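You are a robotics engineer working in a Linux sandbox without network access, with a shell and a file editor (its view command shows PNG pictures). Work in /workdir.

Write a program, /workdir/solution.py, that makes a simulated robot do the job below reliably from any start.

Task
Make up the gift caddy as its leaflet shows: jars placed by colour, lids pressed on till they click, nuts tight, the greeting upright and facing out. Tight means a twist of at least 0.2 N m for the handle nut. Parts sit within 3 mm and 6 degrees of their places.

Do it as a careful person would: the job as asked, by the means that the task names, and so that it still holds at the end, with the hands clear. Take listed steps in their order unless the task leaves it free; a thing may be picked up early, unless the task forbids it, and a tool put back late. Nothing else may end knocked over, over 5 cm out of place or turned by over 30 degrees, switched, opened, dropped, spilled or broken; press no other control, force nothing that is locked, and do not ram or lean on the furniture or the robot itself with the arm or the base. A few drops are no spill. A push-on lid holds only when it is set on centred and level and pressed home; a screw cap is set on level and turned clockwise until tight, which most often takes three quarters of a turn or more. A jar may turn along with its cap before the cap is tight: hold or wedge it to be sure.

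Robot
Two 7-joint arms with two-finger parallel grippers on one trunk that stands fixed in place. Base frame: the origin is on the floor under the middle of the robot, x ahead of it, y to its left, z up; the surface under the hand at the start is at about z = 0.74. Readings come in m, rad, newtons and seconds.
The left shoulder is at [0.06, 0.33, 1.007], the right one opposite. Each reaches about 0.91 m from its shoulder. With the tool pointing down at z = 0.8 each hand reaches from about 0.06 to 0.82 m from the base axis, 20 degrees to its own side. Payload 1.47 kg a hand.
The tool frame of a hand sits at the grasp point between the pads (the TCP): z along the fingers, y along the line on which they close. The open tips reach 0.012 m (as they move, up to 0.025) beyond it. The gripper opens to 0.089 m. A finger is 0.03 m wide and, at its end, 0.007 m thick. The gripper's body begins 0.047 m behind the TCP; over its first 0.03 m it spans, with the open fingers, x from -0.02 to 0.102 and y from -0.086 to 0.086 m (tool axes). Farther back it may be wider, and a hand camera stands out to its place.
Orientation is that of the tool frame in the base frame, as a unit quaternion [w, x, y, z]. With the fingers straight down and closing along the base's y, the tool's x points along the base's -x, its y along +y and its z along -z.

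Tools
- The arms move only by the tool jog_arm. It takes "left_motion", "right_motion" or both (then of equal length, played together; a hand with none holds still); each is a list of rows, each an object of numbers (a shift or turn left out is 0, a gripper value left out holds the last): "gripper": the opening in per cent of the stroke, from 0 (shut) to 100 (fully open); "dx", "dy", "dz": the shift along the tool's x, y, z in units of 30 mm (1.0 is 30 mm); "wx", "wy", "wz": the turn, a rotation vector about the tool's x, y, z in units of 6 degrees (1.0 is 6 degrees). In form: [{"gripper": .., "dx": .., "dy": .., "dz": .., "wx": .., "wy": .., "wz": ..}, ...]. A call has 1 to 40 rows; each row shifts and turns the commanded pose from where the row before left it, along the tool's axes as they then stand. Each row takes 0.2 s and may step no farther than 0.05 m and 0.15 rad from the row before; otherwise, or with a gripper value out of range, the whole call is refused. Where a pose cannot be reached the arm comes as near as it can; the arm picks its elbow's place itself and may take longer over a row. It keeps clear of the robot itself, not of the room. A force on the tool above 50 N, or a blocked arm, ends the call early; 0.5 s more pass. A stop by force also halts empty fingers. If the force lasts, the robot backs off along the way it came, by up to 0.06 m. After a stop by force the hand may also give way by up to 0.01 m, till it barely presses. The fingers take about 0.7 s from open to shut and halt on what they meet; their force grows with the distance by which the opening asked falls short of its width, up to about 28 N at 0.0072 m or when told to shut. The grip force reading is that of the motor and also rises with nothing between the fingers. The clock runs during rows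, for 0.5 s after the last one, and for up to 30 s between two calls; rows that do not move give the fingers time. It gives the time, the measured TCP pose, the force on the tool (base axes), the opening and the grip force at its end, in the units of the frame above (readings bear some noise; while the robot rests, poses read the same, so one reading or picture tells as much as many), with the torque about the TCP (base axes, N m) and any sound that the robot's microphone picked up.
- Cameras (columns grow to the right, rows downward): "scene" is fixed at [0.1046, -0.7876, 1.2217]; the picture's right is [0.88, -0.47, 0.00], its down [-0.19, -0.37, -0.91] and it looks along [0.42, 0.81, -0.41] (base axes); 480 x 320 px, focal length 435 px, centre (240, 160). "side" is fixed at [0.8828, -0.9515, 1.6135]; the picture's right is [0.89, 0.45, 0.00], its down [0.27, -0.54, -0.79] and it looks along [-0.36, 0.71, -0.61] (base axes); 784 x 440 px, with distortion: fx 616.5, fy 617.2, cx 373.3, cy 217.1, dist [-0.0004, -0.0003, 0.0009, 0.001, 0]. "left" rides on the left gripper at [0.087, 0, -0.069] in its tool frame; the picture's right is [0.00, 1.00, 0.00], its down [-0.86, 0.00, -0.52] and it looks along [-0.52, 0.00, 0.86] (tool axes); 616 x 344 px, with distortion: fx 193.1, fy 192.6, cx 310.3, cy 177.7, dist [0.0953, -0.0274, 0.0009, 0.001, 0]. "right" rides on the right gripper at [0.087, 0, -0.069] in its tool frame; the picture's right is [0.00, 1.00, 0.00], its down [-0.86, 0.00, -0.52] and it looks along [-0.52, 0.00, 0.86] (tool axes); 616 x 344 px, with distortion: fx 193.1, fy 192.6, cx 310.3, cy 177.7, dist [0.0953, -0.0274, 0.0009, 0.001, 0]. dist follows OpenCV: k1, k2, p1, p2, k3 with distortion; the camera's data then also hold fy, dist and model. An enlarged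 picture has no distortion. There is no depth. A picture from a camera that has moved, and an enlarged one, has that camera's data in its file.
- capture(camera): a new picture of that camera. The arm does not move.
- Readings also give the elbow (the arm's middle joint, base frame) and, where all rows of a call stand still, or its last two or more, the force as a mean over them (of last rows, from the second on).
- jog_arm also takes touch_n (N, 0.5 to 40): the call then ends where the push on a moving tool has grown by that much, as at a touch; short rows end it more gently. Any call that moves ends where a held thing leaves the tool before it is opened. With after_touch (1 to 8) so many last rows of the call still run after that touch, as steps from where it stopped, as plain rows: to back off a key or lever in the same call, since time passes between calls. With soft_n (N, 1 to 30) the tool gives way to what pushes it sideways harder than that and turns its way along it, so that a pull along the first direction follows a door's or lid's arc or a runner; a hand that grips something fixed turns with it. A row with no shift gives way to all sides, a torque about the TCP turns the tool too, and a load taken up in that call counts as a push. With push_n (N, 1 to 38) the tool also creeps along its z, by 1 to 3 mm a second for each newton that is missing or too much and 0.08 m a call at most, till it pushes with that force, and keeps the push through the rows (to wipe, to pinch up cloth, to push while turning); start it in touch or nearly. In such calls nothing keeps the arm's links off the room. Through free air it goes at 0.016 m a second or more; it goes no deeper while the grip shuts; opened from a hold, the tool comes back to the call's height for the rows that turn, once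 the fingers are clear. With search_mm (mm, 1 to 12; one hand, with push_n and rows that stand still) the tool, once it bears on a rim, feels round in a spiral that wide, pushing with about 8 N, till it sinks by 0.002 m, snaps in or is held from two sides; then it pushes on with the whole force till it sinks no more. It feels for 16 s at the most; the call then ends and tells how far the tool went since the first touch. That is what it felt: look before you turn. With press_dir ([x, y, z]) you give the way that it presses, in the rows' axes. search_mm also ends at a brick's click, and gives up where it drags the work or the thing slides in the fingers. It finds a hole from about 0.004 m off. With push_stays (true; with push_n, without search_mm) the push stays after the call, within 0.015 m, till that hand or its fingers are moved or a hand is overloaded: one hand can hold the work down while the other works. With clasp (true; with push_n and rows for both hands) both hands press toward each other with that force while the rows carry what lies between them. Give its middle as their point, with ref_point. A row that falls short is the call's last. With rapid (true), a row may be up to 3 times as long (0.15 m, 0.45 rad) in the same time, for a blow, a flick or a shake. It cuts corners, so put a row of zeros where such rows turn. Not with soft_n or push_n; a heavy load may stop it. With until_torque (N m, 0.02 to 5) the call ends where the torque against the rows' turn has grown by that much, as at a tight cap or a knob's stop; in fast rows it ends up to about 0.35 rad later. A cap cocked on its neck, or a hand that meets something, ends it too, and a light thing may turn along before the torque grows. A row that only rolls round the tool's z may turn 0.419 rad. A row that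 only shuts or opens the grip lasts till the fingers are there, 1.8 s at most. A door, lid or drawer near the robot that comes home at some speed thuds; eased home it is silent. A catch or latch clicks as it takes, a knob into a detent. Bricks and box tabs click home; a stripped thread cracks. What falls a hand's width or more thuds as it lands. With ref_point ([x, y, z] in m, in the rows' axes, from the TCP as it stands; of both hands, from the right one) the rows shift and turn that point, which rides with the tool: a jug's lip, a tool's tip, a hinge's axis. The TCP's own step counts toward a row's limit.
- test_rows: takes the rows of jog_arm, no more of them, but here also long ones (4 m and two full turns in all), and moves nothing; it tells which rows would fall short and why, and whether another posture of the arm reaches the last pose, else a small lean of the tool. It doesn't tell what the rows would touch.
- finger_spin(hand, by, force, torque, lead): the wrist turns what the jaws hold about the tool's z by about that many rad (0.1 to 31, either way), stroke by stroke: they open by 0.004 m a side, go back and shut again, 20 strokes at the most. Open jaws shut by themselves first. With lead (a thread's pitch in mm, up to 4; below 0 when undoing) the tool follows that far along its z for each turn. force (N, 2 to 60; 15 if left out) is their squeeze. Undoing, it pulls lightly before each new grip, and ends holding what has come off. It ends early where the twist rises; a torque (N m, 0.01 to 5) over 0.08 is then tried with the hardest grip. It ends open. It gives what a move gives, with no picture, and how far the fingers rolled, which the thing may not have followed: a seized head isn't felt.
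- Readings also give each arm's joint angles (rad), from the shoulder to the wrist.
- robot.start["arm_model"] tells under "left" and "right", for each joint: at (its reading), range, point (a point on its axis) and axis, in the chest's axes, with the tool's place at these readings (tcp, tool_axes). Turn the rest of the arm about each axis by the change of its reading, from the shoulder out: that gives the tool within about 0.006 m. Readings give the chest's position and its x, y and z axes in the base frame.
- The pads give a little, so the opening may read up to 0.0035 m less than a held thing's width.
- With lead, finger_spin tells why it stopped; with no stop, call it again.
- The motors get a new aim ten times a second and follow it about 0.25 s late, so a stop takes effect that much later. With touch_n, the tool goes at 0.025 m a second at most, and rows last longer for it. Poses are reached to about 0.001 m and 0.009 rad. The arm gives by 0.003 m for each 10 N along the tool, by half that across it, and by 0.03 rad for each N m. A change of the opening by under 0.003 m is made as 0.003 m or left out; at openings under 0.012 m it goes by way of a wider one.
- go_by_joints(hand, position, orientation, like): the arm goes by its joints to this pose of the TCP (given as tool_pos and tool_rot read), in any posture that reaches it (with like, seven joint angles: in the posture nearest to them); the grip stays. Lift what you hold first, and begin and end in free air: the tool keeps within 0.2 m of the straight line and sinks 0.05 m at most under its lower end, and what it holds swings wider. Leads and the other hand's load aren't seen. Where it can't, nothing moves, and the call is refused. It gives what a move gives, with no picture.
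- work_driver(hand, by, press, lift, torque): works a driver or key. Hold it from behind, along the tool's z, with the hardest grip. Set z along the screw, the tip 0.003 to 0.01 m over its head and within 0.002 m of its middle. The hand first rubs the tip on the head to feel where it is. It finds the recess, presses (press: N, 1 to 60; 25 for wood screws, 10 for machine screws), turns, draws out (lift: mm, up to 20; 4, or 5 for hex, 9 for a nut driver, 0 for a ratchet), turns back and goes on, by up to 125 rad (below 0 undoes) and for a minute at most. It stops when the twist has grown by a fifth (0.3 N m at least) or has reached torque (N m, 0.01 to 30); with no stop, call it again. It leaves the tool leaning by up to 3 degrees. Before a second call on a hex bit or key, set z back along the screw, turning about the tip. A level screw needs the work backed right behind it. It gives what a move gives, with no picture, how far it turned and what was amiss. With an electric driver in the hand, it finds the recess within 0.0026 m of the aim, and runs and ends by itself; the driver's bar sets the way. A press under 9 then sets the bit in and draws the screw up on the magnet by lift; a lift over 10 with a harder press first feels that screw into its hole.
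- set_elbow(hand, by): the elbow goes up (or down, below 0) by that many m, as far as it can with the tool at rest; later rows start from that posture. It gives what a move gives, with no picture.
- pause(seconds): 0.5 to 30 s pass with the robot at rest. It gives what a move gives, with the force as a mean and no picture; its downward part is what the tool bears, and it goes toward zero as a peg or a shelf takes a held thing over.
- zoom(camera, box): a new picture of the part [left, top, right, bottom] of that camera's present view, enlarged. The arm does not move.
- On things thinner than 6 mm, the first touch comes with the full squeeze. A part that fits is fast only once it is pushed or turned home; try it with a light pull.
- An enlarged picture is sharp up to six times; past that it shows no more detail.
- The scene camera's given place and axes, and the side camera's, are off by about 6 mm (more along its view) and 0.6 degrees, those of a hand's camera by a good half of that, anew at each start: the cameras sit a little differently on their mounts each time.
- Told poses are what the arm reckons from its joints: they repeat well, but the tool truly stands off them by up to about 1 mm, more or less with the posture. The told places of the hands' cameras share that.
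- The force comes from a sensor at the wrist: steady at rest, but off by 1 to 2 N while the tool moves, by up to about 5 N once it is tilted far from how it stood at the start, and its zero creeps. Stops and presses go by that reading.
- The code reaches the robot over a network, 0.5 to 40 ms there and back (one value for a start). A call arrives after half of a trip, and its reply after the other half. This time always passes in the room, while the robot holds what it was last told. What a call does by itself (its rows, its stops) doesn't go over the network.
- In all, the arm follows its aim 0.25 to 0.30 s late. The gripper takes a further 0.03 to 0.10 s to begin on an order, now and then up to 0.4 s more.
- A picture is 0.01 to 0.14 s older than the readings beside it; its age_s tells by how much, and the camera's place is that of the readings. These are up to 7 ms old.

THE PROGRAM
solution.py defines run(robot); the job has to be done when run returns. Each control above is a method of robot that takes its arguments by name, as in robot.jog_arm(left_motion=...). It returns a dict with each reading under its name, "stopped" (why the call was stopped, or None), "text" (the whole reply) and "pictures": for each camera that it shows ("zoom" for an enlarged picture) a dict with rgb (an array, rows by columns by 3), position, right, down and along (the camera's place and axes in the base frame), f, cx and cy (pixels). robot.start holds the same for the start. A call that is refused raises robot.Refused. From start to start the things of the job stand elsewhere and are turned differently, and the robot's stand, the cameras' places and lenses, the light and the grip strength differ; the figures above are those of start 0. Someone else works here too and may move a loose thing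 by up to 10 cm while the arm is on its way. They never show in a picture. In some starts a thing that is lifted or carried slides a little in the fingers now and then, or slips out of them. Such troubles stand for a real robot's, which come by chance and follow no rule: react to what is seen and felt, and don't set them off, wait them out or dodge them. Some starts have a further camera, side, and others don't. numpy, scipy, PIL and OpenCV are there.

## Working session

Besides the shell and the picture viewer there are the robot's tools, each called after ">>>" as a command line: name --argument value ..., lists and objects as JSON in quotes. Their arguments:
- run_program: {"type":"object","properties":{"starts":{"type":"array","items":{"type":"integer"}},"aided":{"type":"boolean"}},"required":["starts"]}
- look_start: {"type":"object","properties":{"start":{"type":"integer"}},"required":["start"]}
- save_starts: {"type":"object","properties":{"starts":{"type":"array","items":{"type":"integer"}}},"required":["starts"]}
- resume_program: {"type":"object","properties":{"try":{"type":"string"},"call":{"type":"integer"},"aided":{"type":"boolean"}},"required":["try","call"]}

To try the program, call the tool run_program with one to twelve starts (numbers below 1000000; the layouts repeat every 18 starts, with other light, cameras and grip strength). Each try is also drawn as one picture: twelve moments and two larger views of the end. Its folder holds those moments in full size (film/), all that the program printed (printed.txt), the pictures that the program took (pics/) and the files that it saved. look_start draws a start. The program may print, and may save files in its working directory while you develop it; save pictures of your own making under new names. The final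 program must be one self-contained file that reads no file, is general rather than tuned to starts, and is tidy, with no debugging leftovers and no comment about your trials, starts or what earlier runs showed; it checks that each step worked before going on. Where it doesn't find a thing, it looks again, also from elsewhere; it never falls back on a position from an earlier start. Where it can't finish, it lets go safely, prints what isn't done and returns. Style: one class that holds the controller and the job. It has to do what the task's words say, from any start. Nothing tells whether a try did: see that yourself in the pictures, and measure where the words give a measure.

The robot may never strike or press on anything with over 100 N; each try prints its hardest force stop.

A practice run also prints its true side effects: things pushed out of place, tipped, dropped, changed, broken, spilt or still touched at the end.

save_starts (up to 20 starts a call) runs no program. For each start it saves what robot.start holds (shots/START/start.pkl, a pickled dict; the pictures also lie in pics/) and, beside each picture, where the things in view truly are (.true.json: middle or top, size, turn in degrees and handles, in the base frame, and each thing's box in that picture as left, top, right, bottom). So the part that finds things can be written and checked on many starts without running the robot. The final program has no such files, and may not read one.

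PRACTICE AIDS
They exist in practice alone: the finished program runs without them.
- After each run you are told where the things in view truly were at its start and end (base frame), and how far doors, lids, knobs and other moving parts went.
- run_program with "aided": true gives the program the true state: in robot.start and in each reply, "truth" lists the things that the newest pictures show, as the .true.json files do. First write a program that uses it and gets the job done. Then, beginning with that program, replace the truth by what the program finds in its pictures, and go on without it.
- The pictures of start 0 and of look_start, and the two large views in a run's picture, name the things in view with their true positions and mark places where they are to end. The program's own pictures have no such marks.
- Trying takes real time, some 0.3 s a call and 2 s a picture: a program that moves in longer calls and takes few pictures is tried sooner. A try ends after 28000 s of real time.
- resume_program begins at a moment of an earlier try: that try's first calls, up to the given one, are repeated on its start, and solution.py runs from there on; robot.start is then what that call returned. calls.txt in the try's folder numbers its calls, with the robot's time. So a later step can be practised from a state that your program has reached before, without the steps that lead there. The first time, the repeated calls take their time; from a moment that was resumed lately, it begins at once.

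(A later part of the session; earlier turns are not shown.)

```bash
cd /workdir && cat src/p2_parts.py
```

```text
def faces(solid, counts, top=True):
    """Points spread over a solid's sides and top, each in a row with the face's normal there."""
    rows = [(np.arange(count) + 0.5) / count * 2 - 1 for count in counts]
    if solid.round:
        ring = [np.array([np.cos(a), np.sin(a), 0]) for a in np.pi * rows[0]]
        found = [(out + z * UP, out) for out in ring for z in rows[2]]
        found += [(r * out + UP, UP) for out in ring for r in (0.45, 0.8) if top]
    else:
        found = [(np.insert(place, axis, side), side * np.eye(3)[axis]) for axis in range(3) for side in (-1, 1)
                 for place in product(*(row for i, row in enumerate(rows) if i != axis))]
    return np.array([(*(solid.centre + place * solid.half), *normal) for place, normal in found], np.float32)


def fringe(solid, counts, margin):
    """Points that show beside a solid, `margin` mm off its sides, each with the way from which it is seen so."""
    sides = [row for row in faces(solid, (*counts[:2], 1)) if not row[5]]
    return np.array([(*(row[:3] + row[3:] * margin * MM + side * solid.half[2] * UP), *unit(0.4 * UP - side * row[3:]))
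                     for row in sides for side in (-1, 1)], np.float32)


def model(shape, drawn=None, step=3.0, painted=(), beside=()):
    """What is known of a kind of thing: its bulk, the shape whose edges show in pictures, and where its colours do and don't."""
    drawn = shape if drawn is None else drawn
    low = np.min([solid.centre - solid.half for solid in shape], 0)
    high = np.max([solid.centre + solid.half for solid in shape], 0)
    return Record(shape=shape, drawn=drawn, step=step * MM, edges=sharp_edges(drawn, step * MM),
                  hull=sharp_edges(shape, max(step, 5.0) * MM)[0], middle=(low + high) / 2, half=(high - low) / 2,
                  corners=np.array(list(product(*zip(low, high)))), painted=painted, beside=beside)


def gap(mover, frame, obstacles, enough=0.03):
    """The least distance from a model at this pose to the obstacles (model, pose), up to `enough`."""
    least = enough
    for other, place in obstacles:
        there = inverse(place) @ frame
        if (np.abs(carry(there, mover.middle) - other.middle) - other.half - np.abs(there[:3, :3]) @ mover.half).max() > least:
            continue
        for points, solid, change in ((mover.hull, other, there), (other.hull, mover, inverse(there))):
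            points = carry(change, points)
            points = points[(np.abs(points - solid.middle) < solid.half + max(least, 0)).all(1)]
            if len(points):
                least = min(least, distance_to(solid.shape, points).min())
    return least


# The caddy's frame: origin under the middle of the tray, x from the plaque's side to the back, z up.
FLOOR, POST_TOP, STUD_TOP, STUD_Y, RIB_Y = 8.0, 124.5, 146.0, 108.0, 34.0


def caddy_shape():
    shape = [box((-73, 73), (-112, 112), (0, FLOOR)), box((-81, -73), (-40, 40), (6.7, 9.7))]
    for s in (-1, 1):
        shape += [box((s * 67.1, s * 72.9), (-112, 112), (0, 36)), box((-67.1, 67.1), (s * 100.1, s * 112), (0, 36)),
                  box((-15.8, 15.8), (s * 103.8, s * 111.9), (36, POST_TOP)),
                  cylinder(2.7, (POST_TOP, STUD_TOP), y=s * STUD_Y),
                  box((-81, -78.1), (s * 30.3, s * 40), (9.7, 36.4)), box((-78.1, -72.9), (s * 35.6, s * 40), (9.7, 36.4))]
        for t in (-1, 1):
            shape.append(box((t * 2.75, t * 6.15), (s * 95.3, s * 100.1), (FLOOR, 32.4)))
            shape += [box((s * 62.3, s * 67.1), (y + t * 2.75, y + t * 6.15), (FLOOR, 32.4)) for y in (-RIB_Y, RIB_Y)]
    return shape


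def plate_shape(length, height, notches=(), notch_z=(0, 0)):
    """An upright plate, 4 mm thick along x."""
    rest = (0, notch_z[0]) if notch_z[0] else (notch_z[1], height)
    limits = [-length / 2, *(y + side for y in notches for side in (-2.5, 2.5)), length / 2]
    return [box((-2, 2), limits[i:i + 2], rest if i % 2 else (0, height)) for i in range(len(limits) - 1)]


def rack_shape(spacing):
    return [box((s * 2.6, s * 10.6), (t * spacing - 6, t * spacing + 6), (0, 8)) for s in (-1, 1) for t in (-1, 1)]


def tip_reach(width):
    """How far the finger tips reach beyond the TCP at this opening; they swing on links of 55 mm."""
    return np.sqrt(0.055 ** 2 - (width / 2 - 0.0089) ** 2) - 0.030


@lru_cache(maxsize=None)
def hand_model(width_mm):
    tip, pad = tip_reach(width_mm * MM) / MM, width_mm / 2
    shape = [box((-24, 32), (-53, 53), (-80, -46)), box((-38, 38), (-53, 53), (-150, -80)),
             cylinder(48, (-200, -150)), cylinder(80, (-300, -200)), box((-59, -30), (-17, 17), (-121, -77)),
             box((74, 109), (-13, 13), (-100, -66)), box((37, 85), (-7, 7), (-126, -86))]
    for s in (-1, 1):
        shape += [box((-16, 16), (s * pad, s * (pad + 6.5)), (tip - 42, tip)),
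                  box((-10, 10), (s * (pad + 6.5), s * (pad + 12.5)), (tip - 42, tip - 7)),
                  box((-16, 16), (s * pad, s * (pad + 17)), (-60, tip - 39)),
                  box((-9, 9), (s * (pad + 17), s * (pad + 32)), (-85, tip - 45)),
                  box((-9, 9), (s * (pad + 32), s * (54 + 0.38 * width_mm)), (-90, tip - 53))]
    return model(shape, step=6)


def hand_at(width):
    return hand_model(round(width / MM))


BOARD_TOP, TABLE_TOP = 0.752, 0.740
LABEL_Z = (17.2, 43.3)


def plain(solid, counts, margin, step, colour, around=None, shape=None, holes=()):
    """The model of a thing that has one colour all over. A hole is drawn as a flat disc."""
    shape = shape or [solid]
    return model(shape, shape + list(holes), step, painted=[(colour, faces(solid, counts))],
                 beside=[(around or colour, fringe(solid, counts, margin))])


def front(ys, zs, x=0):
    """Points (mm) on a face that looks along -x, each in a row with that normal."""
    return np.array([(x * MM, y * MM, z * MM, -1, 0, 0) for y in ys for z in zs], np.float32)


def leaflet_model():
    """The leaflet's sheet, known by the two dark pictures in its lowest row."""
    return model([box((0, 4), (-210, 210), (z, z + 30)) for z in range(0, 330, 30)], step=10,
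                 painted=[("warm", front((-140, -120, -100, -80, -60, 75, 95, 115), (30, 45, 60, 72)))],
                 beside=[("warm", np.vstack([front((-190, -170, -30, 0, 30, 165, 190), (20, 45, 70)),
                                             front(range(-180, 181, 40), (3, 96))]))])


def jar_model(colour):
    """A jar's glass hardly shows, so it is known by its label and its rolls."""
    label = cylinder(26.1, LABEL_Z)
    rolls = faces(cylinder(21, (0, 57)), (9, 1, 0))
    return model([cylinder(26, (0, 49.5)), cylinder(23.5, (49.5, 59.5))], [label], 1.5,
                 painted=[(colour, faces(label, (18, 1, 4), top=False)), (colour + " rolls", rolls)])


JARS = ("yellow jar", "green jar", "orange jar")
PLATES = ("short divider", "long divider", "plaque")
MODELS = {
    "board": plain(box((-170, 170), (-378, 378), (-12, 0)), (9, 20, 1), 10, 8, "warm", "tan"),
    "caddy": plain(box((-73, 73), (-112, 112), (0, 36)), (7, 10, 1), 9, 2.5, "brown", shape=caddy_shape()),
    "leaflet": leaflet_model(),
    "holder": plain(box((-81, -73), (-40, 40), (7, 10)), (2, 12, 1), 10, 3, "brass"),
    "short divider": model(plate_shape(132.6, 36, [0], (18, 36)), step=1.5),
    "long divider": model(plate_shape(198, 36, [-RIB_Y, RIB_Y], (0, 18.5)), step=1.5),
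    "plaque": plain(plate_shape(70, 44)[0], (1, 6, 4), 5, 1.5, "red"),
    **{kind: jar_model(kind.split()[0]) for kind in JARS},
    "lid": plain(cylinder(27, (0, 14)), (12, 1, 1), 5, 1.5, "red", holes=[cylinder(24.7, (-0.25, 1))]),
    "bar": plain(box((-12, 12), (-121, 121), (0, 12)), (2, 14, 1), 6, 1.5, "brown",
                 holes=[cylinder(3.5, (-0.25, 12.25), y=y) for y in (-STUD_Y, STUD_Y)]),
    "nut": plain(cylinder(13.8, (4, 14)), (10, 1, 2), 4, 1.0, "brass", shape=[cylinder(13.8, (4, 14)), cylinder(8.8, (0, 4))],
                 holes=[cylinder(3.4, (-0.25, 14.25))]),
}

# Where a thing bears print, and where it bears less or none: a label's large letters stand toward the jar's mouth,
# and the greeting has a short line over a long one.
PRINT = {
    **dict.fromkeys(JARS, [faces(cylinder(26.1, z), (72, 1, 6), top=False) for z in ((31, 39), (21, 29))]),
    "plaque": [np.vstack([front(range(-21, 22), range(16, 20), -2), front(range(-12, 13), range(26, 30), -2)]),
               np.vstack([front([*range(-22, -16), *range(17, 23)], range(25, 30), -2),
                          -front(range(-21, 22, 2), range(-29, -15, 2), -2)])],
}

# In the board's frame: the table; the partition, shelf, cabinet and walls round it; the racks and the plates that they hold.
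TABLE = model([box((-198, 600), (-412, 870), (-40, -12))], step=40)
ROOM = [box((-1500, -337), (464, 515), (-752, 350)), box((-238, 700), (678, 900), (545, 900)),
        box((240, 700), (-420, 900), (586, 1200)), box((-2000, 700), (870, 1000), (-752, 2000)),
        box((600, 700), (-2000, 1000), (-752, 2000))]
RACKS = [(kind, pose((x * MM, y * MM, 0)), model(rack_shape(spacing))) for kind, x, y, spacing in (
    ("short divider", -4.5, -240, 46.5), ("short divider", 60.5, -240, 46.5),
    ("long divider", 125.5, -260, 70), ("plaque", -79.5, -200, 21.5))]

# The ranges of hue (degrees) and saturation that make up each colour, after the white balance.
COLOURS = {
    "warm": [(-30, 65, 0.2, 1)],
    "tan": [(25, 42, 0.22, 0.6)],
    "brown": [(-20, 23, 0.12, 0.62), (8, 25, 0.62, 1)],
    "red": [(-30, 7, 0.3, 1), (-45, -2, 0.08, 0.3)],
    "brass": [(35, 64, 0.55, 1)],
    "yellow": [(36, 50, 0.68, 1)],
    "orange": [(14, 27, 0.76, 1)],
    "green": [(75, 150, 0.28, 1)],
    "yellow rolls": [(24, 35, 0.55, 1)],
    "orange rolls": [(10, 23, 0.55, 1)],
    "green rolls": [(41, 66, 0.36, 0.75)],
}

# The hand camera as it is told to sit in the tool's frame, and a tool that points straight down.
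MOUNT = pose((0.087, 0, -0.069), np.array([[0, 1, 0], [-0.8558, 0, -0.5173], [-0.5173, 0, 0.8558]]).T)
MOUNT[:3, :3] = Rotation.from_matrix(MOUNT[:3, :3]).as_matrix()
DOWN = spin(1, 180)
STROKE = 0.0888
FULL_STRETCH = 0.645
HANDS = ("left", "right")
OTHER = {"left": "right", "right": "left"}
SIDE = {"left": 1, "right": -1}
SWINGS = (0.0, -0.4, 0.4, -0.8, 0.8)
SAFE_Z = BOARD_TOP + 0.165
NARROW, WIDE = 0.007, 0.012  # The fingers' slack in and outside the caddy.
APPROACH = 0.06  # How far from a held thing the other hand lines up with it.
SEARCH = ((0, 0), (0, 0), (0, 1), (0, -1), (1, 0), (-1, 0), (0, 2), (0, -2))  # The shifts (mm) to try if it won't go in.
ROUND = (*JARS, "lid", "nut")
FASTENED = ("lid", "nut")


def at(x, y, z, yaw=0):
    return pose(np.array([x, y, z]) * MM) @ spin(2, yaw)


# The leaflet's steps: each part's kind, its place in the caddy's frame, and how far (mm) it slides down into it.
CELLS = [(kind, x, y) for kind, y in zip(JARS, (68, 0, -68)) for x in (-34.3, 34.3)]
STEPS = [
    [("short divider", at(0, y, FLOOR, 90), 28) for y in (RIB_Y, -RIB_Y)],
    [("long divider", at(0, 0, FLOOR), 36)],
    [(kind, at(x, y, FLOOR), 36) for kind, x, y in CELLS],
    [("lid", at(0, 0, 50), 10) for _ in CELLS],
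    [("bar", at(0, 0, POST_TOP), STUD_TOP - POST_TOP)],
    [("nut", at(0, y, POST_TOP + 12), STUD_TOP - POST_TOP - 12) for y in (STUD_Y, -STUD_Y)],
    [("plaque", at(-75.55, 0, 9.7), 27)],
]


# ---------------------------------------------------------------- grasps

def flip(kind, axis):
    """The half turn about an axis through the thing's middle."""
    return pose(MODELS[kind].middle) @ spin(axis, 180) @ pose(-MODELS[kind].middle)


@lru_cache(maxsize=None)
def symmetries(kind):
    """The turns that leave a thing as it was."""
    turns = [spin(2, yaw) for yaw in range(0, 360, 10 if kind in ROUND else 360 if kind == "plaque" else 180)]
    return turns + [turned @ flip(kind, 1) for turned in turns if kind == "bar"]


def likenesses(kind):
    """The turns that leave a thing's bulk as it was, but not the thing: where its notch, mouth or greeting lies."""
    return [pose()] + [flip(kind, axis) for axis in {"plaque": (0, 1, 2), "bar": ()}.get(kind, (1,))]


def misplacement(kind, frame, goal):
    """How far, sideways and in height, the thing's farthest corner is from where it belongs."""
    points = MODELS[kind].corners * ((0, 0, 1) if kind in ROUND else 1)
    offs = [carry(frame @ turned, points) - carry(goal, points) for turned in symmetries(kind)]
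    off = min(offs, key=np.linalg.norm)
    return np.linalg.norm(off[:, :2], axis=1).max(), np.abs(off[:, 2]).max()


def pinches(kind):
    """The ways to pinch a thing across its x, and across its z with its x turned up.

    Each is (offset along its y, height of the finger tips, tilt about the line on which they close,
    further depth, cost), in mm and degrees. In the second list the heights count from the thing's middle.
    """
    def both(values):
        return sorted({side * value for value in values for side in (-1, 1)})

    def corner(tilt):
        return 16 * abs(np.sin(np.radians(tilt)))

    if kind in JARS:
        ways = ((39, 0, 0, 0), (42, 10, 0, 1), (33, 20, 0, 2), (29, 32, 3, 3), (29, 45, 7, 3.5), (28, 56, 9, 4),
                (28, 75, 12, 3.5), (28, 90, 14, 3), (28, 90, 8, 5), (17, 90, 14, 4))
        return [(0, height, tilt, depth, cost) for height, size, depth, cost in ways for tilt in both([size])], \
            [(0, 0, 0, 0, 5), (0, 13, 0, 0, 7)]
    if kind in ("lid", "nut"):
        ways = [(0, 3, 0, 0, 0), (0, 5, 0, 0, 0.3), (0, 8, 0, 0, 2)]
        ways += [(0, 2 + corner(tilt), tilt, 0, abs(tilt) / 12) for tilt in both((10, 20))]
        ways += [(6 * np.sign(tilt), 2 + corner(tilt), tilt, 0, 4) for tilt in both((35, 50))]
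        return ways + [(0, 7, tilt, 9, 3 + (90 - abs(tilt)) / 30) for tilt in both((65, 90))], []
    if kind == "bar":
        return [(offset, height + corner(tilt), tilt, 0, abs(tilt) / 15 + abs(abs(offset) - 40) / 30 + height / 8)
                for offset in both((0, 40, 70, 95)) for height, tilts in ((2.5, (0, 10, 20)), (6, (0,))) for tilt in both(tilts)], \
            [(offset, -8 + corner(tilt), tilt, 0, 1 + abs(tilt) / 15 + abs(offset) / 60)
             for offset in both((0, 40, 80)) for tilt in both((0, 20))]
    offsets = both({"short divider": (0, 20, 38, 56), "long divider": (0, 10, 50, 66, 88), "plaque": (0, 15, 31)}[kind])
    if kind == "plaque":
        ways = [(offset, 36.5 + abs(tilt) / 6, tilt, 0, abs(tilt) / 15) for offset in (-31, 31) for tilt in both((0, 12))]
        ways += [(offset, 28, tilt, 0, 2 + abs(tilt) / 15) for offset in offsets for tilt in both((0, 25))]
    else:
        ways = [(offset, 19, tilt, 0, abs(tilt) / 15 + abs(offset) / 30) for offset in offsets for tilt in both((0, 13, 25, 36))]
        ways += [(offset, 27, 0, 0, 2 + abs(offset) / 30) for offset in offsets]
    return ways, [(offset, height + corner(tilt), tilt, 0, 1.5 + height / 6 + abs(tilt) / 15 + abs(offset) / 60)
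                  for offset in offsets for height, tilt in ((-7, 0), (-1, 0), (-7, -20), (-7, 20))]


@lru_cache(maxsize=None)
def grasps(kind):
    """The ways to hold a thing, best first: the tool's pose in the thing's frame, and the width between the pads."""
    model, found = MODELS[kind], []
    for axis, origin, ways in zip((0, 2), (pose(), pose(model.middle) @ spin(1, 90)), pinches(kind)):
        width = 2 * model.half[axis]
        for offset, height, tilt, depth, cost in ways:
            frame = origin @ at(0, offset, height, 90) @ spin(1, tilt) @ DOWN @ pose((0, 0, depth * MM - tip_reach(width)))
            if gap(hand_at(width + WIDE), frame, [(model, pose())]) > 0.004:
                found += [Record(frame=turned @ frame, width=width, cost=cost) for turned in likenesses(kind)]
    return sorted(found, key=lambda grasp: grasp.cost)


# ---------------------------------------------------------------- room to move

def lowest(bodies, frame):
    """The height of the lowest point of the bodies (model, pose in the tool's frame) with the tool at this pose."""
    return min(carry(frame @ place, body.hull)[:, 2].min() for body, place in bodies)


def skyline(obstacles):
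    """A function that tells how far some points must rise to pass over the obstacles and the board with room to spare."""
    corner, cell = np.array([-0.3, -1.0]), 0.004
    heights = np.full((550, 450), BOARD_TOP, np.float32)
    solids = [carry(frame, rim(solid, 0)) for other, frame in obstacles for solid in other.shape]
    for points in sorted(solids, key=lambda points: points[:, 2].max()):
        cells = np.round((points[:, :2] - corner) / cell).astype(np.int32)
        cv2.fillConvexPoly(heights, cv2.convexHull(cells), max(float(points[:, 2].max()), BOARD_TOP))
    heights = cv2.dilate(heights, cv2.getStructuringElement(cv2.MORPH_ELLIPSE, (7, 7))) + 0.018

    def wanting(points):
        cells = np.clip(np.round((points[..., :2] - corner) / cell).astype(int), 0, (449, 549))
        return (heights[cells[..., 1], cells[..., 0]] - points[..., 2]).max(-1)

    return wanting


# ---------------------------------------------------------------- the arms' joints

def arm_chain(told, chest):
    """The arm's joint axes and tool pose with all joints at zero, in the base frame."""
    points, axes = carry(chest, told["point"]), unit(np.array(told["axis"]) @ chest[:3, :3].T)
    tool = chest @ pose(told["tcp"], Rotation.from_matrix(np.array(told["tool_axes"]).T).as_matrix())
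    for i, angle in enumerate(told["at"]):
        back = pose(points[i]) @ pose(rotation=turn(-angle * axes[i])) @ pose(-points[i])
        points[i + 1:], axes[i + 1:], tool = carry(back, points[i + 1:]), axes[i + 1:] @ back[:3, :3].T, back @ tool
    return Record(points=points, axes=axes, tool=tool, limits=np.array(told["range"]))


def forward(chain, angles):
    """The tool's pose, and each joint's point and axis, at these joint angles."""
    rotation, shift, points, axes = np.eye(3), np.zeros(3), [], []
    for point, axis, angle in zip(chain.points, chain.axes, angles):
        points.append(rotation @ point + shift)
        axes.append(rotation @ axis)
        rotation = rotation @ turn(axis * angle)
        shift = points[-1] - rotation @ point
    return pose(shift, rotation) @ chain.tool, np.array(points), np.array(axes)


def stretch(chain, goal):
    """How far the wrist's last bend lies from the shoulder with the tool at this pose."""
    wrist = carry(goal, (0, 0, -0.247)) - chain.points[0]
    return np.linalg.norm(wrist - 0.076 * unit(wrist - (wrist @ goal[:3, 2]) * goal[:3, 2]))


def arm_clear(chain, angles, board):
    """Whether the arm keeps well off the room at these joint angles."""
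    tool, points, _ = forward(chain, angles)
    shoulder, elbow, wrist, flange = points[[1, 3, 5, 6]]
    spots = [(shoulder + elbow) / 2, elbow, (elbow + wrist) / 2, wrist, flange, tool[:3, 3], (tool @ MOUNT)[:3, 3]]
    return board is None or (distance_to(ROOM, carry(inverse(board), spots)) > (0.08, 0.135, 0.11, 0.1, 0.08, 0.08, 0.05)).all()


def joints_for(chain, goal, swing=0.0):
    """Joint angles that reach the pose with some travel to spare, or None. The elbow is up, and aside by the swing."""
    if not 0.15 < stretch(chain, goal) < FULL_STRETCH:
        return None
    wrist = carry(goal, (0, 0, -0.247)) - chain.points[0]
    sense = chain.axes[0][2]
    angles = np.array([sense * np.arctan2(wrist[1], wrist[0]), 0.2, swing, 1.6, 0, 1.3, 0])
    left_over = inverse(forward(chain, angles)[0]) @ goal
    angles[6] = sense * np.radians(heading(left_over))
    for _ in range(25):
        tool, points, axes = forward(chain, angles)
        miss = np.r_[goal[:3, 3] - tool[:3, 3], 0.3 * cv2.Rodrigues(goal[:3, :3] @ tool[:3, :3].T)[0].ravel()]
        if np.linalg.norm(miss) < 2e-4:
            angles[6] = (angles[6] + np.pi) % (2 * np.pi) - np.pi
            spare = np.minimum(angles - chain.limits[:, 0], chain.limits[:, 1] - angles)
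            sound = spare.min() > 0.25 and angles[3] > 0.68 and angles[5] > 0.25 and abs(angles[0]) < 1.5
            return angles if sound else None
        slopes = np.vstack([np.cross(axes, tool[:3, 3] - points).T, 0.3 * axes.T])
        slopes[:, 2] = 0
        change = slopes.T @ np.linalg.solve(slopes @ slopes.T + 1e-4 * np.eye(6), miss)
        angles = angles + change * min(1, 0.5 / np.abs(change).max())
    return None
```

```bash
cd /workdir && cat src/p4_find.py
```

```text
# ---------------------------------------------------------------- finding things by their colours

def white_balance(rgb):
    """Gains for red, green and blue that make the grey parts of the picture neutral."""
    pixels = np.asarray(rgb)[::2, ::2].reshape(-1, 3).astype(np.float32)
    pixels = pixels[(pixels.min(1) > 60) & (pixels.max(1) < 245)]
    gains = np.ones(3, np.float32)
    for tolerance in (0.25, 0.15, 0.1, 0.07):
        balanced = pixels * gains
        grey = pixels[balanced.min(1) > (1 - tolerance) * balanced.max(1)]
        if len(grey) > 100:
            gains = 1 / np.median(grey / grey.mean(1, keepdims=True), 0)
    return gains


def tint(view, colour, blur=1):
    """A mask of the pixels that have the colour, blurred by so many pixels."""
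    if (colour, blur) not in view.maps:
        balanced = cv2.GaussianBlur(view.rgb.astype(np.float32), (0, 0), 0.8) * view.gains / 255
        hue, saturation, value = cv2.split(cv2.cvtColor(balanced, cv2.COLOR_RGB2HSV))
        mask = np.any([((hue - first) % 360 < last - first) & (saturation >= least) & (saturation <= most)
                       for first, last, least, most in COLOURS[colour]], 0) & (value > 0.06)
        view.maps[colour, blur] = cv2.GaussianBlur(mask.astype(np.float32), (0, 0), blur)
    return view.maps[colour, blur]


def blinded(view, others):
    """The view without the pixels that the other things take up."""
    free = view.free.copy()
    for other, frame in others:
        for solid in other.shape:
            corners = carry(inverse(view.camera) @ frame, rim(solid, 2 * MM))
            if corners[:, 2].min() > 0.02:
                cv2.fillConvexPoly(free, cv2.convexHull(np.round(project(view, corners)).astype(np.int32)), 0)
    return Record(**{**vars(view), "free": free})


def coloured_share(patches, frames, views, blur):
    """For each pose, the share of the patches' points that the views show in the patches' colours."""
    hits, seen = np.zeros((2, len(frames)))
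    for view, (colour, rows) in product(views, patches):
        change = (inverse(view.camera) @ frames).astype(np.float32)
        points, normals = (rows[:, i:i + 3] @ change[:, :3, :3].transpose(0, 2, 1) for i in (0, 3))
        points += change[:, None, :3, 3]
        pixels = project(view, points)
        weight = np.clip(-(normals * unit(points)).sum(2) - 0.15, 0, 1) * shown(view, pixels, 1) * (points[..., 2] > 0.02)
        width = np.clip(round(blur * view.f / np.linalg.norm(change[:, :3, 3], axis=1).mean()), 1, 12)
        hits += (weight * sample(tint(view, colour, int(width)), pixels)).sum(1)
        seen += weight.sum(1)
    return hits / (seen + 0.02 * sum(len(rows) for _, rows in patches) + 1e-6)


def agreement(model, frames, views, blur=MM):
    """For each pose, how much more the views show the model's colours on it than beside it (up to 1)."""
    frames = np.asarray(frames)
    return coloured_share(model.painted, frames, views, blur) - 0.7 * coloured_share(model.beside, frames, views, blur)


def presence(model, views, places):
    """For each place, how much of the model's colours the views show round it (up to 1)."""
    hits, seen = np.zeros((2, len(places)))
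    for view in views:
        local = carry(inverse(view.camera), places)
        pixels = project(view, local)
        width = int(view.f * min(model.half[0], 0.026) / np.linalg.norm(local.mean(0))) * 2 + 1
        weight = shown(view, pixels, 1) & (local[:, 2] > 0.02)
        mask = sum(tint(view, colour) for colour, _ in model.painted) * view.free
        hits += weight * sample(cv2.blur(np.minimum(mask, 1), (width, width)), pixels)
        seen += weight
    return hits / (seen + 0.2)


def climb(model, frame, views, step, angle):
    """Slide and turn the pose on its support till its colour agrees best. Returns it with its agreement."""
    for _ in range(5):
        middle = carry(frame, model.middle)
        tries = [pose(middle + (x, y, 0)) @ spin(2, turned) @ pose(-middle) @ frame
                 for x, y, turned in product((0, -step, step), (0, -step, step), (0, -angle, angle) if angle else (0,))]
        scores = agreement(model, tries, views, step / 3)
        frame, step, angle = tries[scores.argmax()], step * 0.6, angle * 0.6
    return frame, scores.max()


def beyond(board, points):
    """How far each point lies outside the board, along the board's x and y."""
    return np.abs(carry(inverse(board), points)[..., :2]) - MODELS["board"].half[:2]


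def support(board, points, overhang=0.0):
    """The height of what lies under each point: the board or the table."""
    return np.where(beyond(board, points).max(-1) < overhang, BOARD_TOP, TABLE_TOP) if board is not None else BOARD_TOP


def attitudes(kind):
    """The ways in which a thing of this kind rests on a level surface."""
    if kind in JARS:
        return [pose()] + [pose((0, 0, 0.026)) @ spin(2, yaw) @ spin(1, 90) for yaw in range(0, 180, 20)]
    yaws = {"board": range(-15, 16, 5), "caddy": range(0, 180, 10), "bar": range(0, 180, 5)}
    return [spin(2, yaw) for yaw in yaws.get(kind, (0,))]


def candidates(kind, views, middle, reach, board, count=1):
    """Up to `count` poses near the middle where the views show such a thing, each with its agreement."""
    model = MODELS[kind]
    step = float(np.clip(0.2 * model.half[0], 0.004, 0.014))
    places = np.mgrid[-reach:reach:step, -reach:reach:step, :1].reshape(3, -1).T + np.r_[middle[:2], BOARD_TOP + model.middle[2]]
    places = places[presence(model, views, places) > 0.22]
    frames = np.zeros((0, 4, 4))
    for attitude in attitudes(kind):
        turned = np.tile(attitude, (len(places), 1, 1))
        turned[:, :2, 3] = places[:, :2] - carry(attitude, model.middle)[:2]
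        turned[:, 2, 3] += support(board, places, 0.008)
        frames = np.vstack([frames, turned])
    scores = [score for first in range(0, len(frames), 2000)
              for score in agreement(model, frames[first:first + 2000], views, step / 2)]
    frames, found = frames[np.argsort(scores)[::-1]], []
    while len(frames) and len(found) < count:
        frame, score = climb(model, frames[0], views, step, 90 / len(attitudes(kind)) if len(attitudes(kind)) > 1 else 0)
        found.append((frame, score))
        middles = frames[:, :3, :3] @ model.middle + frames[:, :3, 3]
        frames = frames[np.linalg.norm(middles - carry(frame, model.middle), axis=1) > 1.6 * model.half[:2].max()]
    return found


def tipped(model, frame, board):
    """The pose of a flat thing that has tipped over the board's edge onto the table, or None where it cannot."""
    outside = beyond(board, carry(frame, model.middle))
    axis = int(outside.argmax())
    outward = board[:3, axis] * np.sign(carry(inverse(board), frame[:3, 3])[axis])
    edge = board[:3, 3] + outward * MODELS["board"].half[axis]
    overhang = ((carry(frame, model.hull) - edge) @ outward).max()
    if outside.max() < -0.005 or overhang > 2 * model.half[0] + 0.02:
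        return None
    angle = np.arcsin(min((BOARD_TOP - TABLE_TOP) / max(overhang, MM), 0.6))
    hinge = pose(edge, turn(np.cross(UP, outward) * angle)) @ pose(-edge)
    result = hinge @ lifted(frame, BOARD_TOP - frame[2, 3])
    return pose((carry(frame, model.middle) - carry(result, model.middle)) * (1, 1, 0)) @ result


def legibility(kind, frame, views, others):
    """How well the views bear out the print that the thing has at this pose: above 0 if more for than against."""
    total = 0.0
    for view, (sign, rows) in product(views, zip((1, -1), PRINT[kind])):
        points, eye = carry(frame, rows[:, :3]), view.camera[:3, 3]
        points = points[((unit(eye - points) * (rows[:, 3:] @ frame[:3, :3].T)).sum(1) > 0.4) & unhidden(view, points, others)]
        strokes = cv2.GaussianBlur(np.linalg.norm(edge_field(view), axis=2), (0, 0), 1.5)
        total += sign * (sample(strokes, project(view, carry(inverse(view.camera), points))) - 0.08).sum()
    return total


def right_way(kind, frame, views, others):
    """The pose turned so that the thing's print reads as the views show it; as it is, where they don't tell."""
    twins = [frame @ turned for turned in likenesses(kind)]
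    scores = [legibility(kind, twin, views, others) + 3 * (twin is twins[0]) for twin in twins]
    print("READ", np.round(scores), end=" ")  # DEV
    return twins[np.argmax(scores)]


def settle(kind, frame, views, others, board):
    """The exact pose of a thing that rests near the given pose, and the share of its edges that show there."""
    model = MODELS[kind]
    outside = beyond(board, carry(frame, model.middle)).max()
    level = (4, 4, 0.3), (0.01, 0.01, 6)
    if kind in JARS:
        frame, found = fit_pose(model, frame, views, others, *level)
        return right_way(kind, frame, views, others) if lean(frame) > 45 else frame, found
    frame = pose(frame[:3, 3] * (1, 1, 0), spin(2, heading(frame)))
    fits = [fit_pose(model, lifted(frame, height), views, others, *level)
            for height, possible in ((BOARD_TOP, outside < 0.006), (TABLE_TOP, outside > 0.006)) if possible]
    leaning = tipped(model, lifted(frame, BOARD_TOP), board)
    if leaning is not None:
        fits.append(fit_pose(model, leaning, views, others, (4, 4, 1.5), (4, 4, 4)))
    return max(fits, key=lambda fit: np.nan_to_num(fit[1]))


def find_parts(views, wanted, middle, reach, others, board):
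    """The loose parts near the middle, as (kind, pose), up to the wanted number of each kind."""
    found = []
    for group in ((*JARS, "lid"), ("bar", "nut")):
        taken = others + [(MODELS[kind], frame) for kind, frame in found]
        rest = [blinded(view, taken) for view in views]
        offers = []
        for kind in (kind for kind in group if wanted.get(kind)):
            for frame, score in candidates(kind, rest, middle, reach, board, wanted[kind] + 1):
                if score > 0.22:
                    frame, share = settle(kind, frame, views, taken, board)
                    offers.append((score + np.nan_to_num(share), kind, frame))
        for quality, kind, frame in sorted(offers, key=lambda offer: -offer[0]):
            taken = others + [(MODELS[kind], frame) for kind, frame in found]
            if quality > 0.8 and sum(kind == other for other, _ in found) < wanted[kind] \
                    and gap(MODELS[kind], frame, taken) > -0.005:
                found.append((kind, frame))
    return found


def find_moved(model, frame, contents, views):
    """The pose of a thing that has been pushed aside with its contents (model, pose in its frame), and the share found."""
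    def others(place):
        return [(other, place @ home) for other, home in contents]

    shifts = np.mgrid[-0.13:0.131:0.005, -0.13:0.131:0.005, :1].reshape(3, -1).T
    turned = [frame @ spin(2, yaw) for yaw in range(-45, 46, 3)]
    scores = np.zeros((len(turned), len(shifts)))
    for view, (i, place) in product(views, enumerate(turned)):
        points, tangents = (values[::6] for values in visible_edges(model, place, view, others(place)))
        points = carry(inverse(view.camera), carry(place, points) + shifts[:, None]).astype(np.float32)
        if len(tangents):
            scores[i] += (edge_support(view, points, tangents @ (inverse(view.camera) @ place)[:3, :3].T, 2.5 * MM)
                          * shown(view, project(view, points))).sum(1)
    fits = []
    for _ in range(4):
        i, k = np.unravel_index(scores.argmax(), scores.shape)
        scores[max(i - 2, 0):i + 3, np.linalg.norm(shifts - shifts[k], axis=1) < 0.012] = -np.inf
        place = pose(shifts[k]) @ turned[i]
        fits.append(fit_pose(model, place, views, others(place), (5, 5, 0.01), (0.01, 0.01, 3), (5, 4, 3, 2, 1, 0.5)))
    print("MOVED", [round(f, 2) for _, f in fits])  # DEV
    return max(fits, key=lambda fit: np.nan_to_num(fit[1]))


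def find_leaflet(views, board):
    """The pose of the leaflet that leans behind the board, or None."""
    frames = [board @ pose((x, y, TABLE_TOP - BOARD_TOP)) @ spin(2, yaw) @ spin(1, 29)
              for x in np.arange(0.17, 0.3, 0.012) for y in np.arange(-0.12, 0.22, 0.012) for yaw in range(-20, 21, 5)]
    model = MODELS["leaflet"]
    frame, score = climb(model, frames[agreement(model, frames, views, 0.006).argmax()], views, 0.008, 2)
    return frame if score > 0.5 else None


def find_plates(views, wanted, racks, others):
    """The plates that stand in the racks, as (kind, pose), up to the wanted number of each kind."""
    offers = []
    for rack, kind in product(racks, PLATES):
        if wanted.get(kind) and rack.model.half[1] < MODELS[kind].half[1] and (kind == "plaque") == (rack is racks[-1]):
            frame, found = fit_pose(MODELS[kind], rack.frame, views, others, (1, 4, 0.01), (0.01, 0.01, 1),
                                    (3, 2, 1, 0.5), rack.frame)
            offers.append((np.nan_to_num(found), kind, frame))
    found = []
    for share, kind, frame in sorted(offers, key=lambda offer: -offer[0]):
        if share > 0.5 and sum(kind == other for other, _ in found) < wanted[kind] \
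                and gap(MODELS[kind], frame, [(MODELS[other], place) for other, place in found]) > 0:
            found.append((kind, frame))
    return found


# ---------------------------------------------------------------- finding a thing however it lies

def strange_edges(view, colour, others):
    """The picture's edges of this colour (or any) that no known thing accounts for, or None if there are none.

    For each of their pixels this gives its ray, and the normal of the plane through the eye and the edge;
    for each pixel of the picture, which of them is nearest and how far (pixels) it is.
    """
    field = edge_field(view)
    rows, columns = np.nonzero(field.any(2) & (tint(view, colour, 2) > 0.12 if colour else True))
    known = [np.full((1, 4), -99.0)]
    for model, frame in others:
        pixels, normals = edge_normals(view, inverse(view.camera) @ frame, *visible_edges(model, frame, view, others))
        known.append(np.c_[pixels, 3 * (normals ** 2 @ (1, -1)), 6 * normals.prod(1)])
    strange = KDTree(np.vstack(known)).query(np.c_[columns, rows, 3 * unit(field[rows, columns])])[0] > 2.2
    rows, columns = rows[strange], columns[strange]
    if len(rows) == 0:
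        return None
    blank = np.ones_like(view.free)
    blank[rows, columns] = 0
    distance, labels = cv2.distanceTransformWithLabels(blank, cv2.DIST_L2, 5, labelType=cv2.DIST_LABEL_PIXEL)
    angle = 0.5 * np.arctan2(*field[rows, columns].T[::-1])
    rays = np.c_[(np.c_[columns, rows] - view.centre) / view.f, np.ones(len(rows))]
    planes = np.cross(rays, np.c_[-np.sin(angle), np.cos(angle), 0 * angle])
    return Record(view=view, rays=unit(rays) @ view.camera[:3, :3].T, planes=unit(planes) @ view.camera[:3, :3].T,
                  nearest=labels - 1, distance=distance)


def trace(own, rest, middle, reach):
    """Follow the rays of one view's edges to where the other views agree best. Returns rows of point and direction."""
    eye, heights = own.view.camera[:3, 3], np.arange(TABLE_TOP - MM, SAFE_Z, 0.8 * MM)
    chosen = np.flatnonzero(np.linalg.norm(np.cross(own.rays, middle - eye), axis=1) < reach)
    chosen = chosen[::len(chosen) // 2500 + 1]
    rays, planes = own.rays[chosen], own.planes[chosen]
    points = (eye + rays[:, None] * ((heights - eye[2]) / np.minimum(rays[:, 2:], -0.1))[..., None]).astype(np.float32)
    weights, nearest = [], []
    for other in rest:
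        pixels = project(other.view, carry(inverse(other.view.camera), points)).round()
        columns, rows = np.moveaxis(np.clip(pixels, 0, np.array(other.distance.shape[::-1]) - 1).astype(int), -1, 0)
        blur = max(1.0, 0.8 * MM * other.view.f / np.linalg.norm(other.view.camera[:3, 3] - middle))
        weights.append(np.exp(-0.5 * (other.distance[rows, columns] / blur) ** 2))
        nearest.append(other.nearest[rows, columns])
    ray, step = np.nonzero(sum(weights) > 1.6)
    normals = np.stack([other.planes[table[ray, step]] for other, table in zip(rest, nearest)], 1)
    askew = unit(np.cross(normals, planes[ray, None])) @ normals.transpose(0, 2, 1)
    votes = np.stack([table[ray, step] for table in weights], 1)[:, None] * np.exp(-50 * askew ** 2)
    votes = votes[np.arange(len(votes)), votes.sum(2).argmax(1)]
    scores = np.zeros(points.shape[:2])
    scores[ray, step] = votes.sum(1)
    best = (step == scores.argmax(1)[ray]) & (votes.sum(1) > 1.6)
    normals = np.hstack([normals[best] * np.sqrt(votes[best, :, None]), planes[ray[best], None]])
    spread, axes = np.linalg.eigh(normals.transpose(0, 2, 1) @ normals)
    return np.c_[points[ray[best], step[best]], axes[:, :, 0]][spread[:, 1] > 0.03]


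def wires(views, colour, middle, reach, others):
    """Points in space on the edges of unknown things, their directions, and how well each lines up with its neighbours."""
    edges = [found for view in views if (found := strange_edges(view, colour, others))]
    found = np.vstack([np.zeros((0, 6))] + [trace(own, [other for other in edges if other is not own], middle, reach)
                                            for own in edges if len(edges) > 2])
    for model, frame in others:
        found = found[distance_to(model.shape, carry(inverse(frame), found[:, :3])) > MM]
    points, tangents = found[:, :3], found[:, 3:]
    distance, near = KDTree(points).query(points, 40, distance_upper_bound=0.006)
    near = np.where(np.isfinite(distance), near, np.arange(len(points))[:, None])
    off = points[near] - points[:, None]
    along, aside = np.abs((off * tangents[:, None]).sum(2)), np.linalg.norm(np.cross(off, tangents[:, None]), axis=2)
    in_line = (along > 0.5 * MM) & (aside < 0.7 * MM + 0.2 * along) & (np.abs((tangents[near] * tangents[:, None]).sum(2)) > 0.93)
    share = in_line.sum(1) / (np.isfinite(distance).sum(1) + 5)
    return Record(points=points[share > 0.07], tangents=tangents[share > 0.07], share=share[share > 0.07])


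def edge_pairs(points, tangents, weights, span, count, chance):
    """Random pairs of edge points, up to `span` apart: figures that don't depend on a pair's pose, and a frame that does."""
    a, b = chance.choice(len(points), (2, 300000), p=weights / weights.sum())
    length, x = np.linalg.norm(points[b] - points[a], axis=1), unit(points[b] - points[a])
    s, t = (tangents[end] * chance.choice((-1, 1), (len(end), 1)) for end in (a, b))
    across = [np.cross(x, tangent) for tangent in (s, t)]
    good = np.flatnonzero((length > span / 4) & (length < span) & ((across[0] * across[1]).sum(1) > -0.1)
                          & (np.linalg.norm(sum(across), axis=1) > 0.7))[:count]
    x, y = x[good], unit(sum(across)[good])
    axes = np.stack([x, y, np.cross(x, y)], 2)
    figures = np.c_[length[good] / MM, 8 * (s[good, None] @ axes)[:, 0], 8 * (t[good, None] @ axes)[:, 0]]
    return figures, poses((points[a[good]] + points[b[good]]) / 2, axes)


def wire_guesses(model, wire):
    """Poses at which many of the model's edges run along the wires, best first."""
    def marks(points, tangents):
        """Edge points as places in a space where those of like direction are near each other."""
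        return np.concatenate([points / MM, 4 * tangents ** 2, 5.7 * tangents * np.roll(tangents, 1, -1)], -1)

    if len(wire.points) < 20:
        return []
    chance, span = np.random.default_rng(0), min(2 * model.half.max(), 0.09)
    seen, places = edge_pairs(wire.points, wire.tangents, wire.share ** 2, span, 6000, chance)
    known, origins = edge_pairs(*model.edges, np.ones(len(model.edges[0])), span, 100000, chance)
    distance, match = KDTree(known).query(seen, 4, distance_upper_bound=2.5)
    frames = places[np.nonzero(np.isfinite(distance))[0]] @ np.linalg.inv(origins[match[np.isfinite(distance)]])
    tree = KDTree(marks(wire.points, wire.tangents))
    for number, reach in ((40, 4), (120, 5), (120, 5), (120, 4), (120, 3), (120, 2.5), (120, 2.5), (120, 2.5)):
        pick = chance.permutation(len(model.edges[0]))[:number]
        points, tangents = (values[pick] @ frames[:, :3, :3].transpose(0, 2, 1) for values in model.edges)
        distance, near = tree.query(marks(points + frames[:, None, :3, 3], tangents), distance_upper_bound=1.5 * reach)
        near = np.minimum(near, len(wire.points) - 1)
        fit = np.exp(-2 * (distance / reach) ** 2) * np.sqrt(wire.share[near])
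        frames, points, tangents, near, fit = (values[np.argsort(-fit.sum(1))[:400]] for values in (frames, points, tangents, near, fit))
        across = np.eye(3) - tangents[..., None] * tangents[..., None, :]
        slopes = np.concatenate([across, np.cross(points[..., None, :], across) / 0.03], -1)
        weighted = (slopes * fit[..., None, None]).swapaxes(-1, -2)
        miss = wire.points[near] - points - frames[:, None, :3, 3]
        step = np.linalg.solve((weighted @ slopes).sum(1) + 0.2 * np.eye(6), (weighted @ miss[..., None]).sum(1))[..., 0]
        frames = poses(frames[:, :3, 3] + step[:, :3], turns_of(step[:, 3:] / 0.03) @ frames[:, :3, :3])
    return list(frames)


def colour_guesses(model, views, middle, reach, others):
    """Poses near the middle at which the views show the model's colours, best first."""
    chance = np.random.default_rng(0)
    places = np.mgrid[-reach:reach:0.006, -reach:reach:0.006, TABLE_TOP + model.half.min():BOARD_TOP + 0.1:0.006]
    places = places.reshape(3, -1).T + middle * (1, 1, 0)
    places = places[np.argsort(-presence(model, views, places))[:6000]]
    for other, frame in others:
        places = places[distance_to(other.shape, carry(inverse(frame), places)) > 0.8 * model.half.min()]
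    found = []
    while len(places) and len(found) < 8:
        near = np.linalg.norm(places - places[0], axis=1) < 0.02
        middles, places = chance.choice(places[near], 1500), places[~near]
        turns = Rotation.from_quat(chance.normal(size=(1500, 4))).as_matrix()
        for spread in (1, 0.7, 0.5, 0.3, 0.2, 0.1):
            frames = poses(middles - turns @ model.middle, turns)
            scores = agreement(model, frames, views, (0.7 + 2 * spread) * MM)
            for other, frame in others:
                scores -= 20 * np.maximum(0.9 * model.half.min() - distance_to(other.shape, carry(inverse(frame), middles)), 0)
            best = np.argsort(-scores)[np.arange(300) % 15]
            middles = middles[best] + chance.normal(0, 5 * MM * spread, (300, 3))
            turns = turns_of(chance.normal(0, 0.25 * spread, (300, 3))) @ turns[best]
        found.append((scores.max(), frames[scores.argmax()]))
    return [frame for _, frame in sorted(found, key=lambda entry: -entry[0])]


def guesses(kind, views, middle, reach, others, board):
    """A few different poses near the middle at which such a thing may lie."""
    model, kept = MODELS[kind], []
    colour = model.painted[0][0] if model.painted else None
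    for frame in colour_guesses(model, views, middle, reach, others) if kind in JARS \
            else wire_guesses(model, wires(views, colour, middle, reach, others)):
        if len(kept) < 5 and all(max(misplacement(kind, frame @ turned, other)) > 0.005
                                 for other in kept for turned in likenesses(kind)):
            kept.append(frame)
    if kind in JARS:
        kept += [frame for frame, _ in candidates(kind, views, middle, reach, board, 2)]
    return kept


def ends_matched(model, frame, views, others):
    """The pose slid along the thing's length till its cross edges lie best on those in the pictures."""
    shifts = np.arange(-25, 26)[:, None] * MM * frame[:3, 1]
    scores = -np.linalg.norm(shifts, axis=1)
    for view in views:
        points, tangents = visible_edges(model, frame, view, [])
        points, tangents = carry(frame, points[np.abs(tangents[:, 1]) < 0.8]), tangents[np.abs(tangents[:, 1]) < 0.8] @ frame[:3, :3].T
        if len(points):
            points = points + shifts[:, None]
            seen = unhidden(view, points.reshape(-1, 3), others).reshape(len(shifts), -1)
            scores += (seen * edge_support(view, carry(inverse(view.camera), points), tangents @ view.camera[:3, :3], MM)).sum(1)
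    return pose(shifts[scores.argmax()]) @ frame


def levelled(kind, frame, others):
    """The pose with a slight lean taken out and set down on what lies just under it, or None if it leans more."""
    model, up = MODELS[kind], frame[2, :3]
    slight = np.abs(up) < 0.16
    if kind in ROUND:
        slight[:2] = np.hypot(*up[:2]) < 0.16
    if slight.sum() < (1 if kind in ROUND else 2):
        return None
    middle = carry(frame, model.middle)
    frame = pose(middle) @ inverse(aimed(frame[:3, :3] @ (up * ~slight))) @ pose(-middle) @ frame
    frame = lifted(frame, 0.003)
    drop = gap(model, frame, others, 0.007)
    return lifted(frame, -drop) if 0 < drop < 0.006 else None


def locate(kind, frames, views, others):
    """The exact pose, near one of the given ones, of a thing that rests on the others. None if the views don't show one."""
    model, offers = MODELS[kind], []
    for frame, turned in product(frames, [pose()] if kind in PRINT else likenesses(kind)):
        frame, _ = fit_pose(model, frame @ turned, views, others, (4, 4, 4), (6, 6, 6), (4, 3, 2))
        frame = frame if kind in ROUND else ends_matched(model, frame, views, others)
        frame, found = fit_pose(model, frame, views, others, (3, 3, 3), (4, 4, 4), (1.5, 1, 0.5, 0.5))
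        level = levelled(kind, frame, others)
        if level is not None:
            level, share = fit_pose(model, level, views, others, (2, 2, 0.01), (0.01, 0.01, 3), (2, 1, 0.5, 0.5))
            frame, found = (level, share) if share > found - 0.13 else (frame, found)
        coloured = coloured_share(model.painted, frame @ np.array(likenesses(kind)), views, MM).max() if model.painted else 1
        afloat = abs(gap(model, frame, others, 0.008))
        apart = min(distance_to(other.shape, carry(inverse(place) @ frame, model.middle)) for other, place in others)
        count = sum(len(visible_edges(model, frame, view, others)[0]) for view in views)
        print("  LOC", kind, round(found, 2), round(coloured, 2), round(afloat * 1000, 1), count, (carry(frame, model.middle) * 1000).round(1), round(lean(frame)), level is frame)  # DEV
        if found > 0.5 and coloured > 0.2 and afloat < 0.006 and apart > 0.4 * model.half.min() - MM:
            offers.append(((found - 0.45 - 30 * max(afloat - MM, 0)) * count, frame))
    frame = max(offers, key=lambda offer: offer[0])[1] if offers else None
    return right_way(kind, frame, views, others) if offers and kind in PRINT and (kind not in JARS or 45 < lean(frame) < 135) else frame
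```

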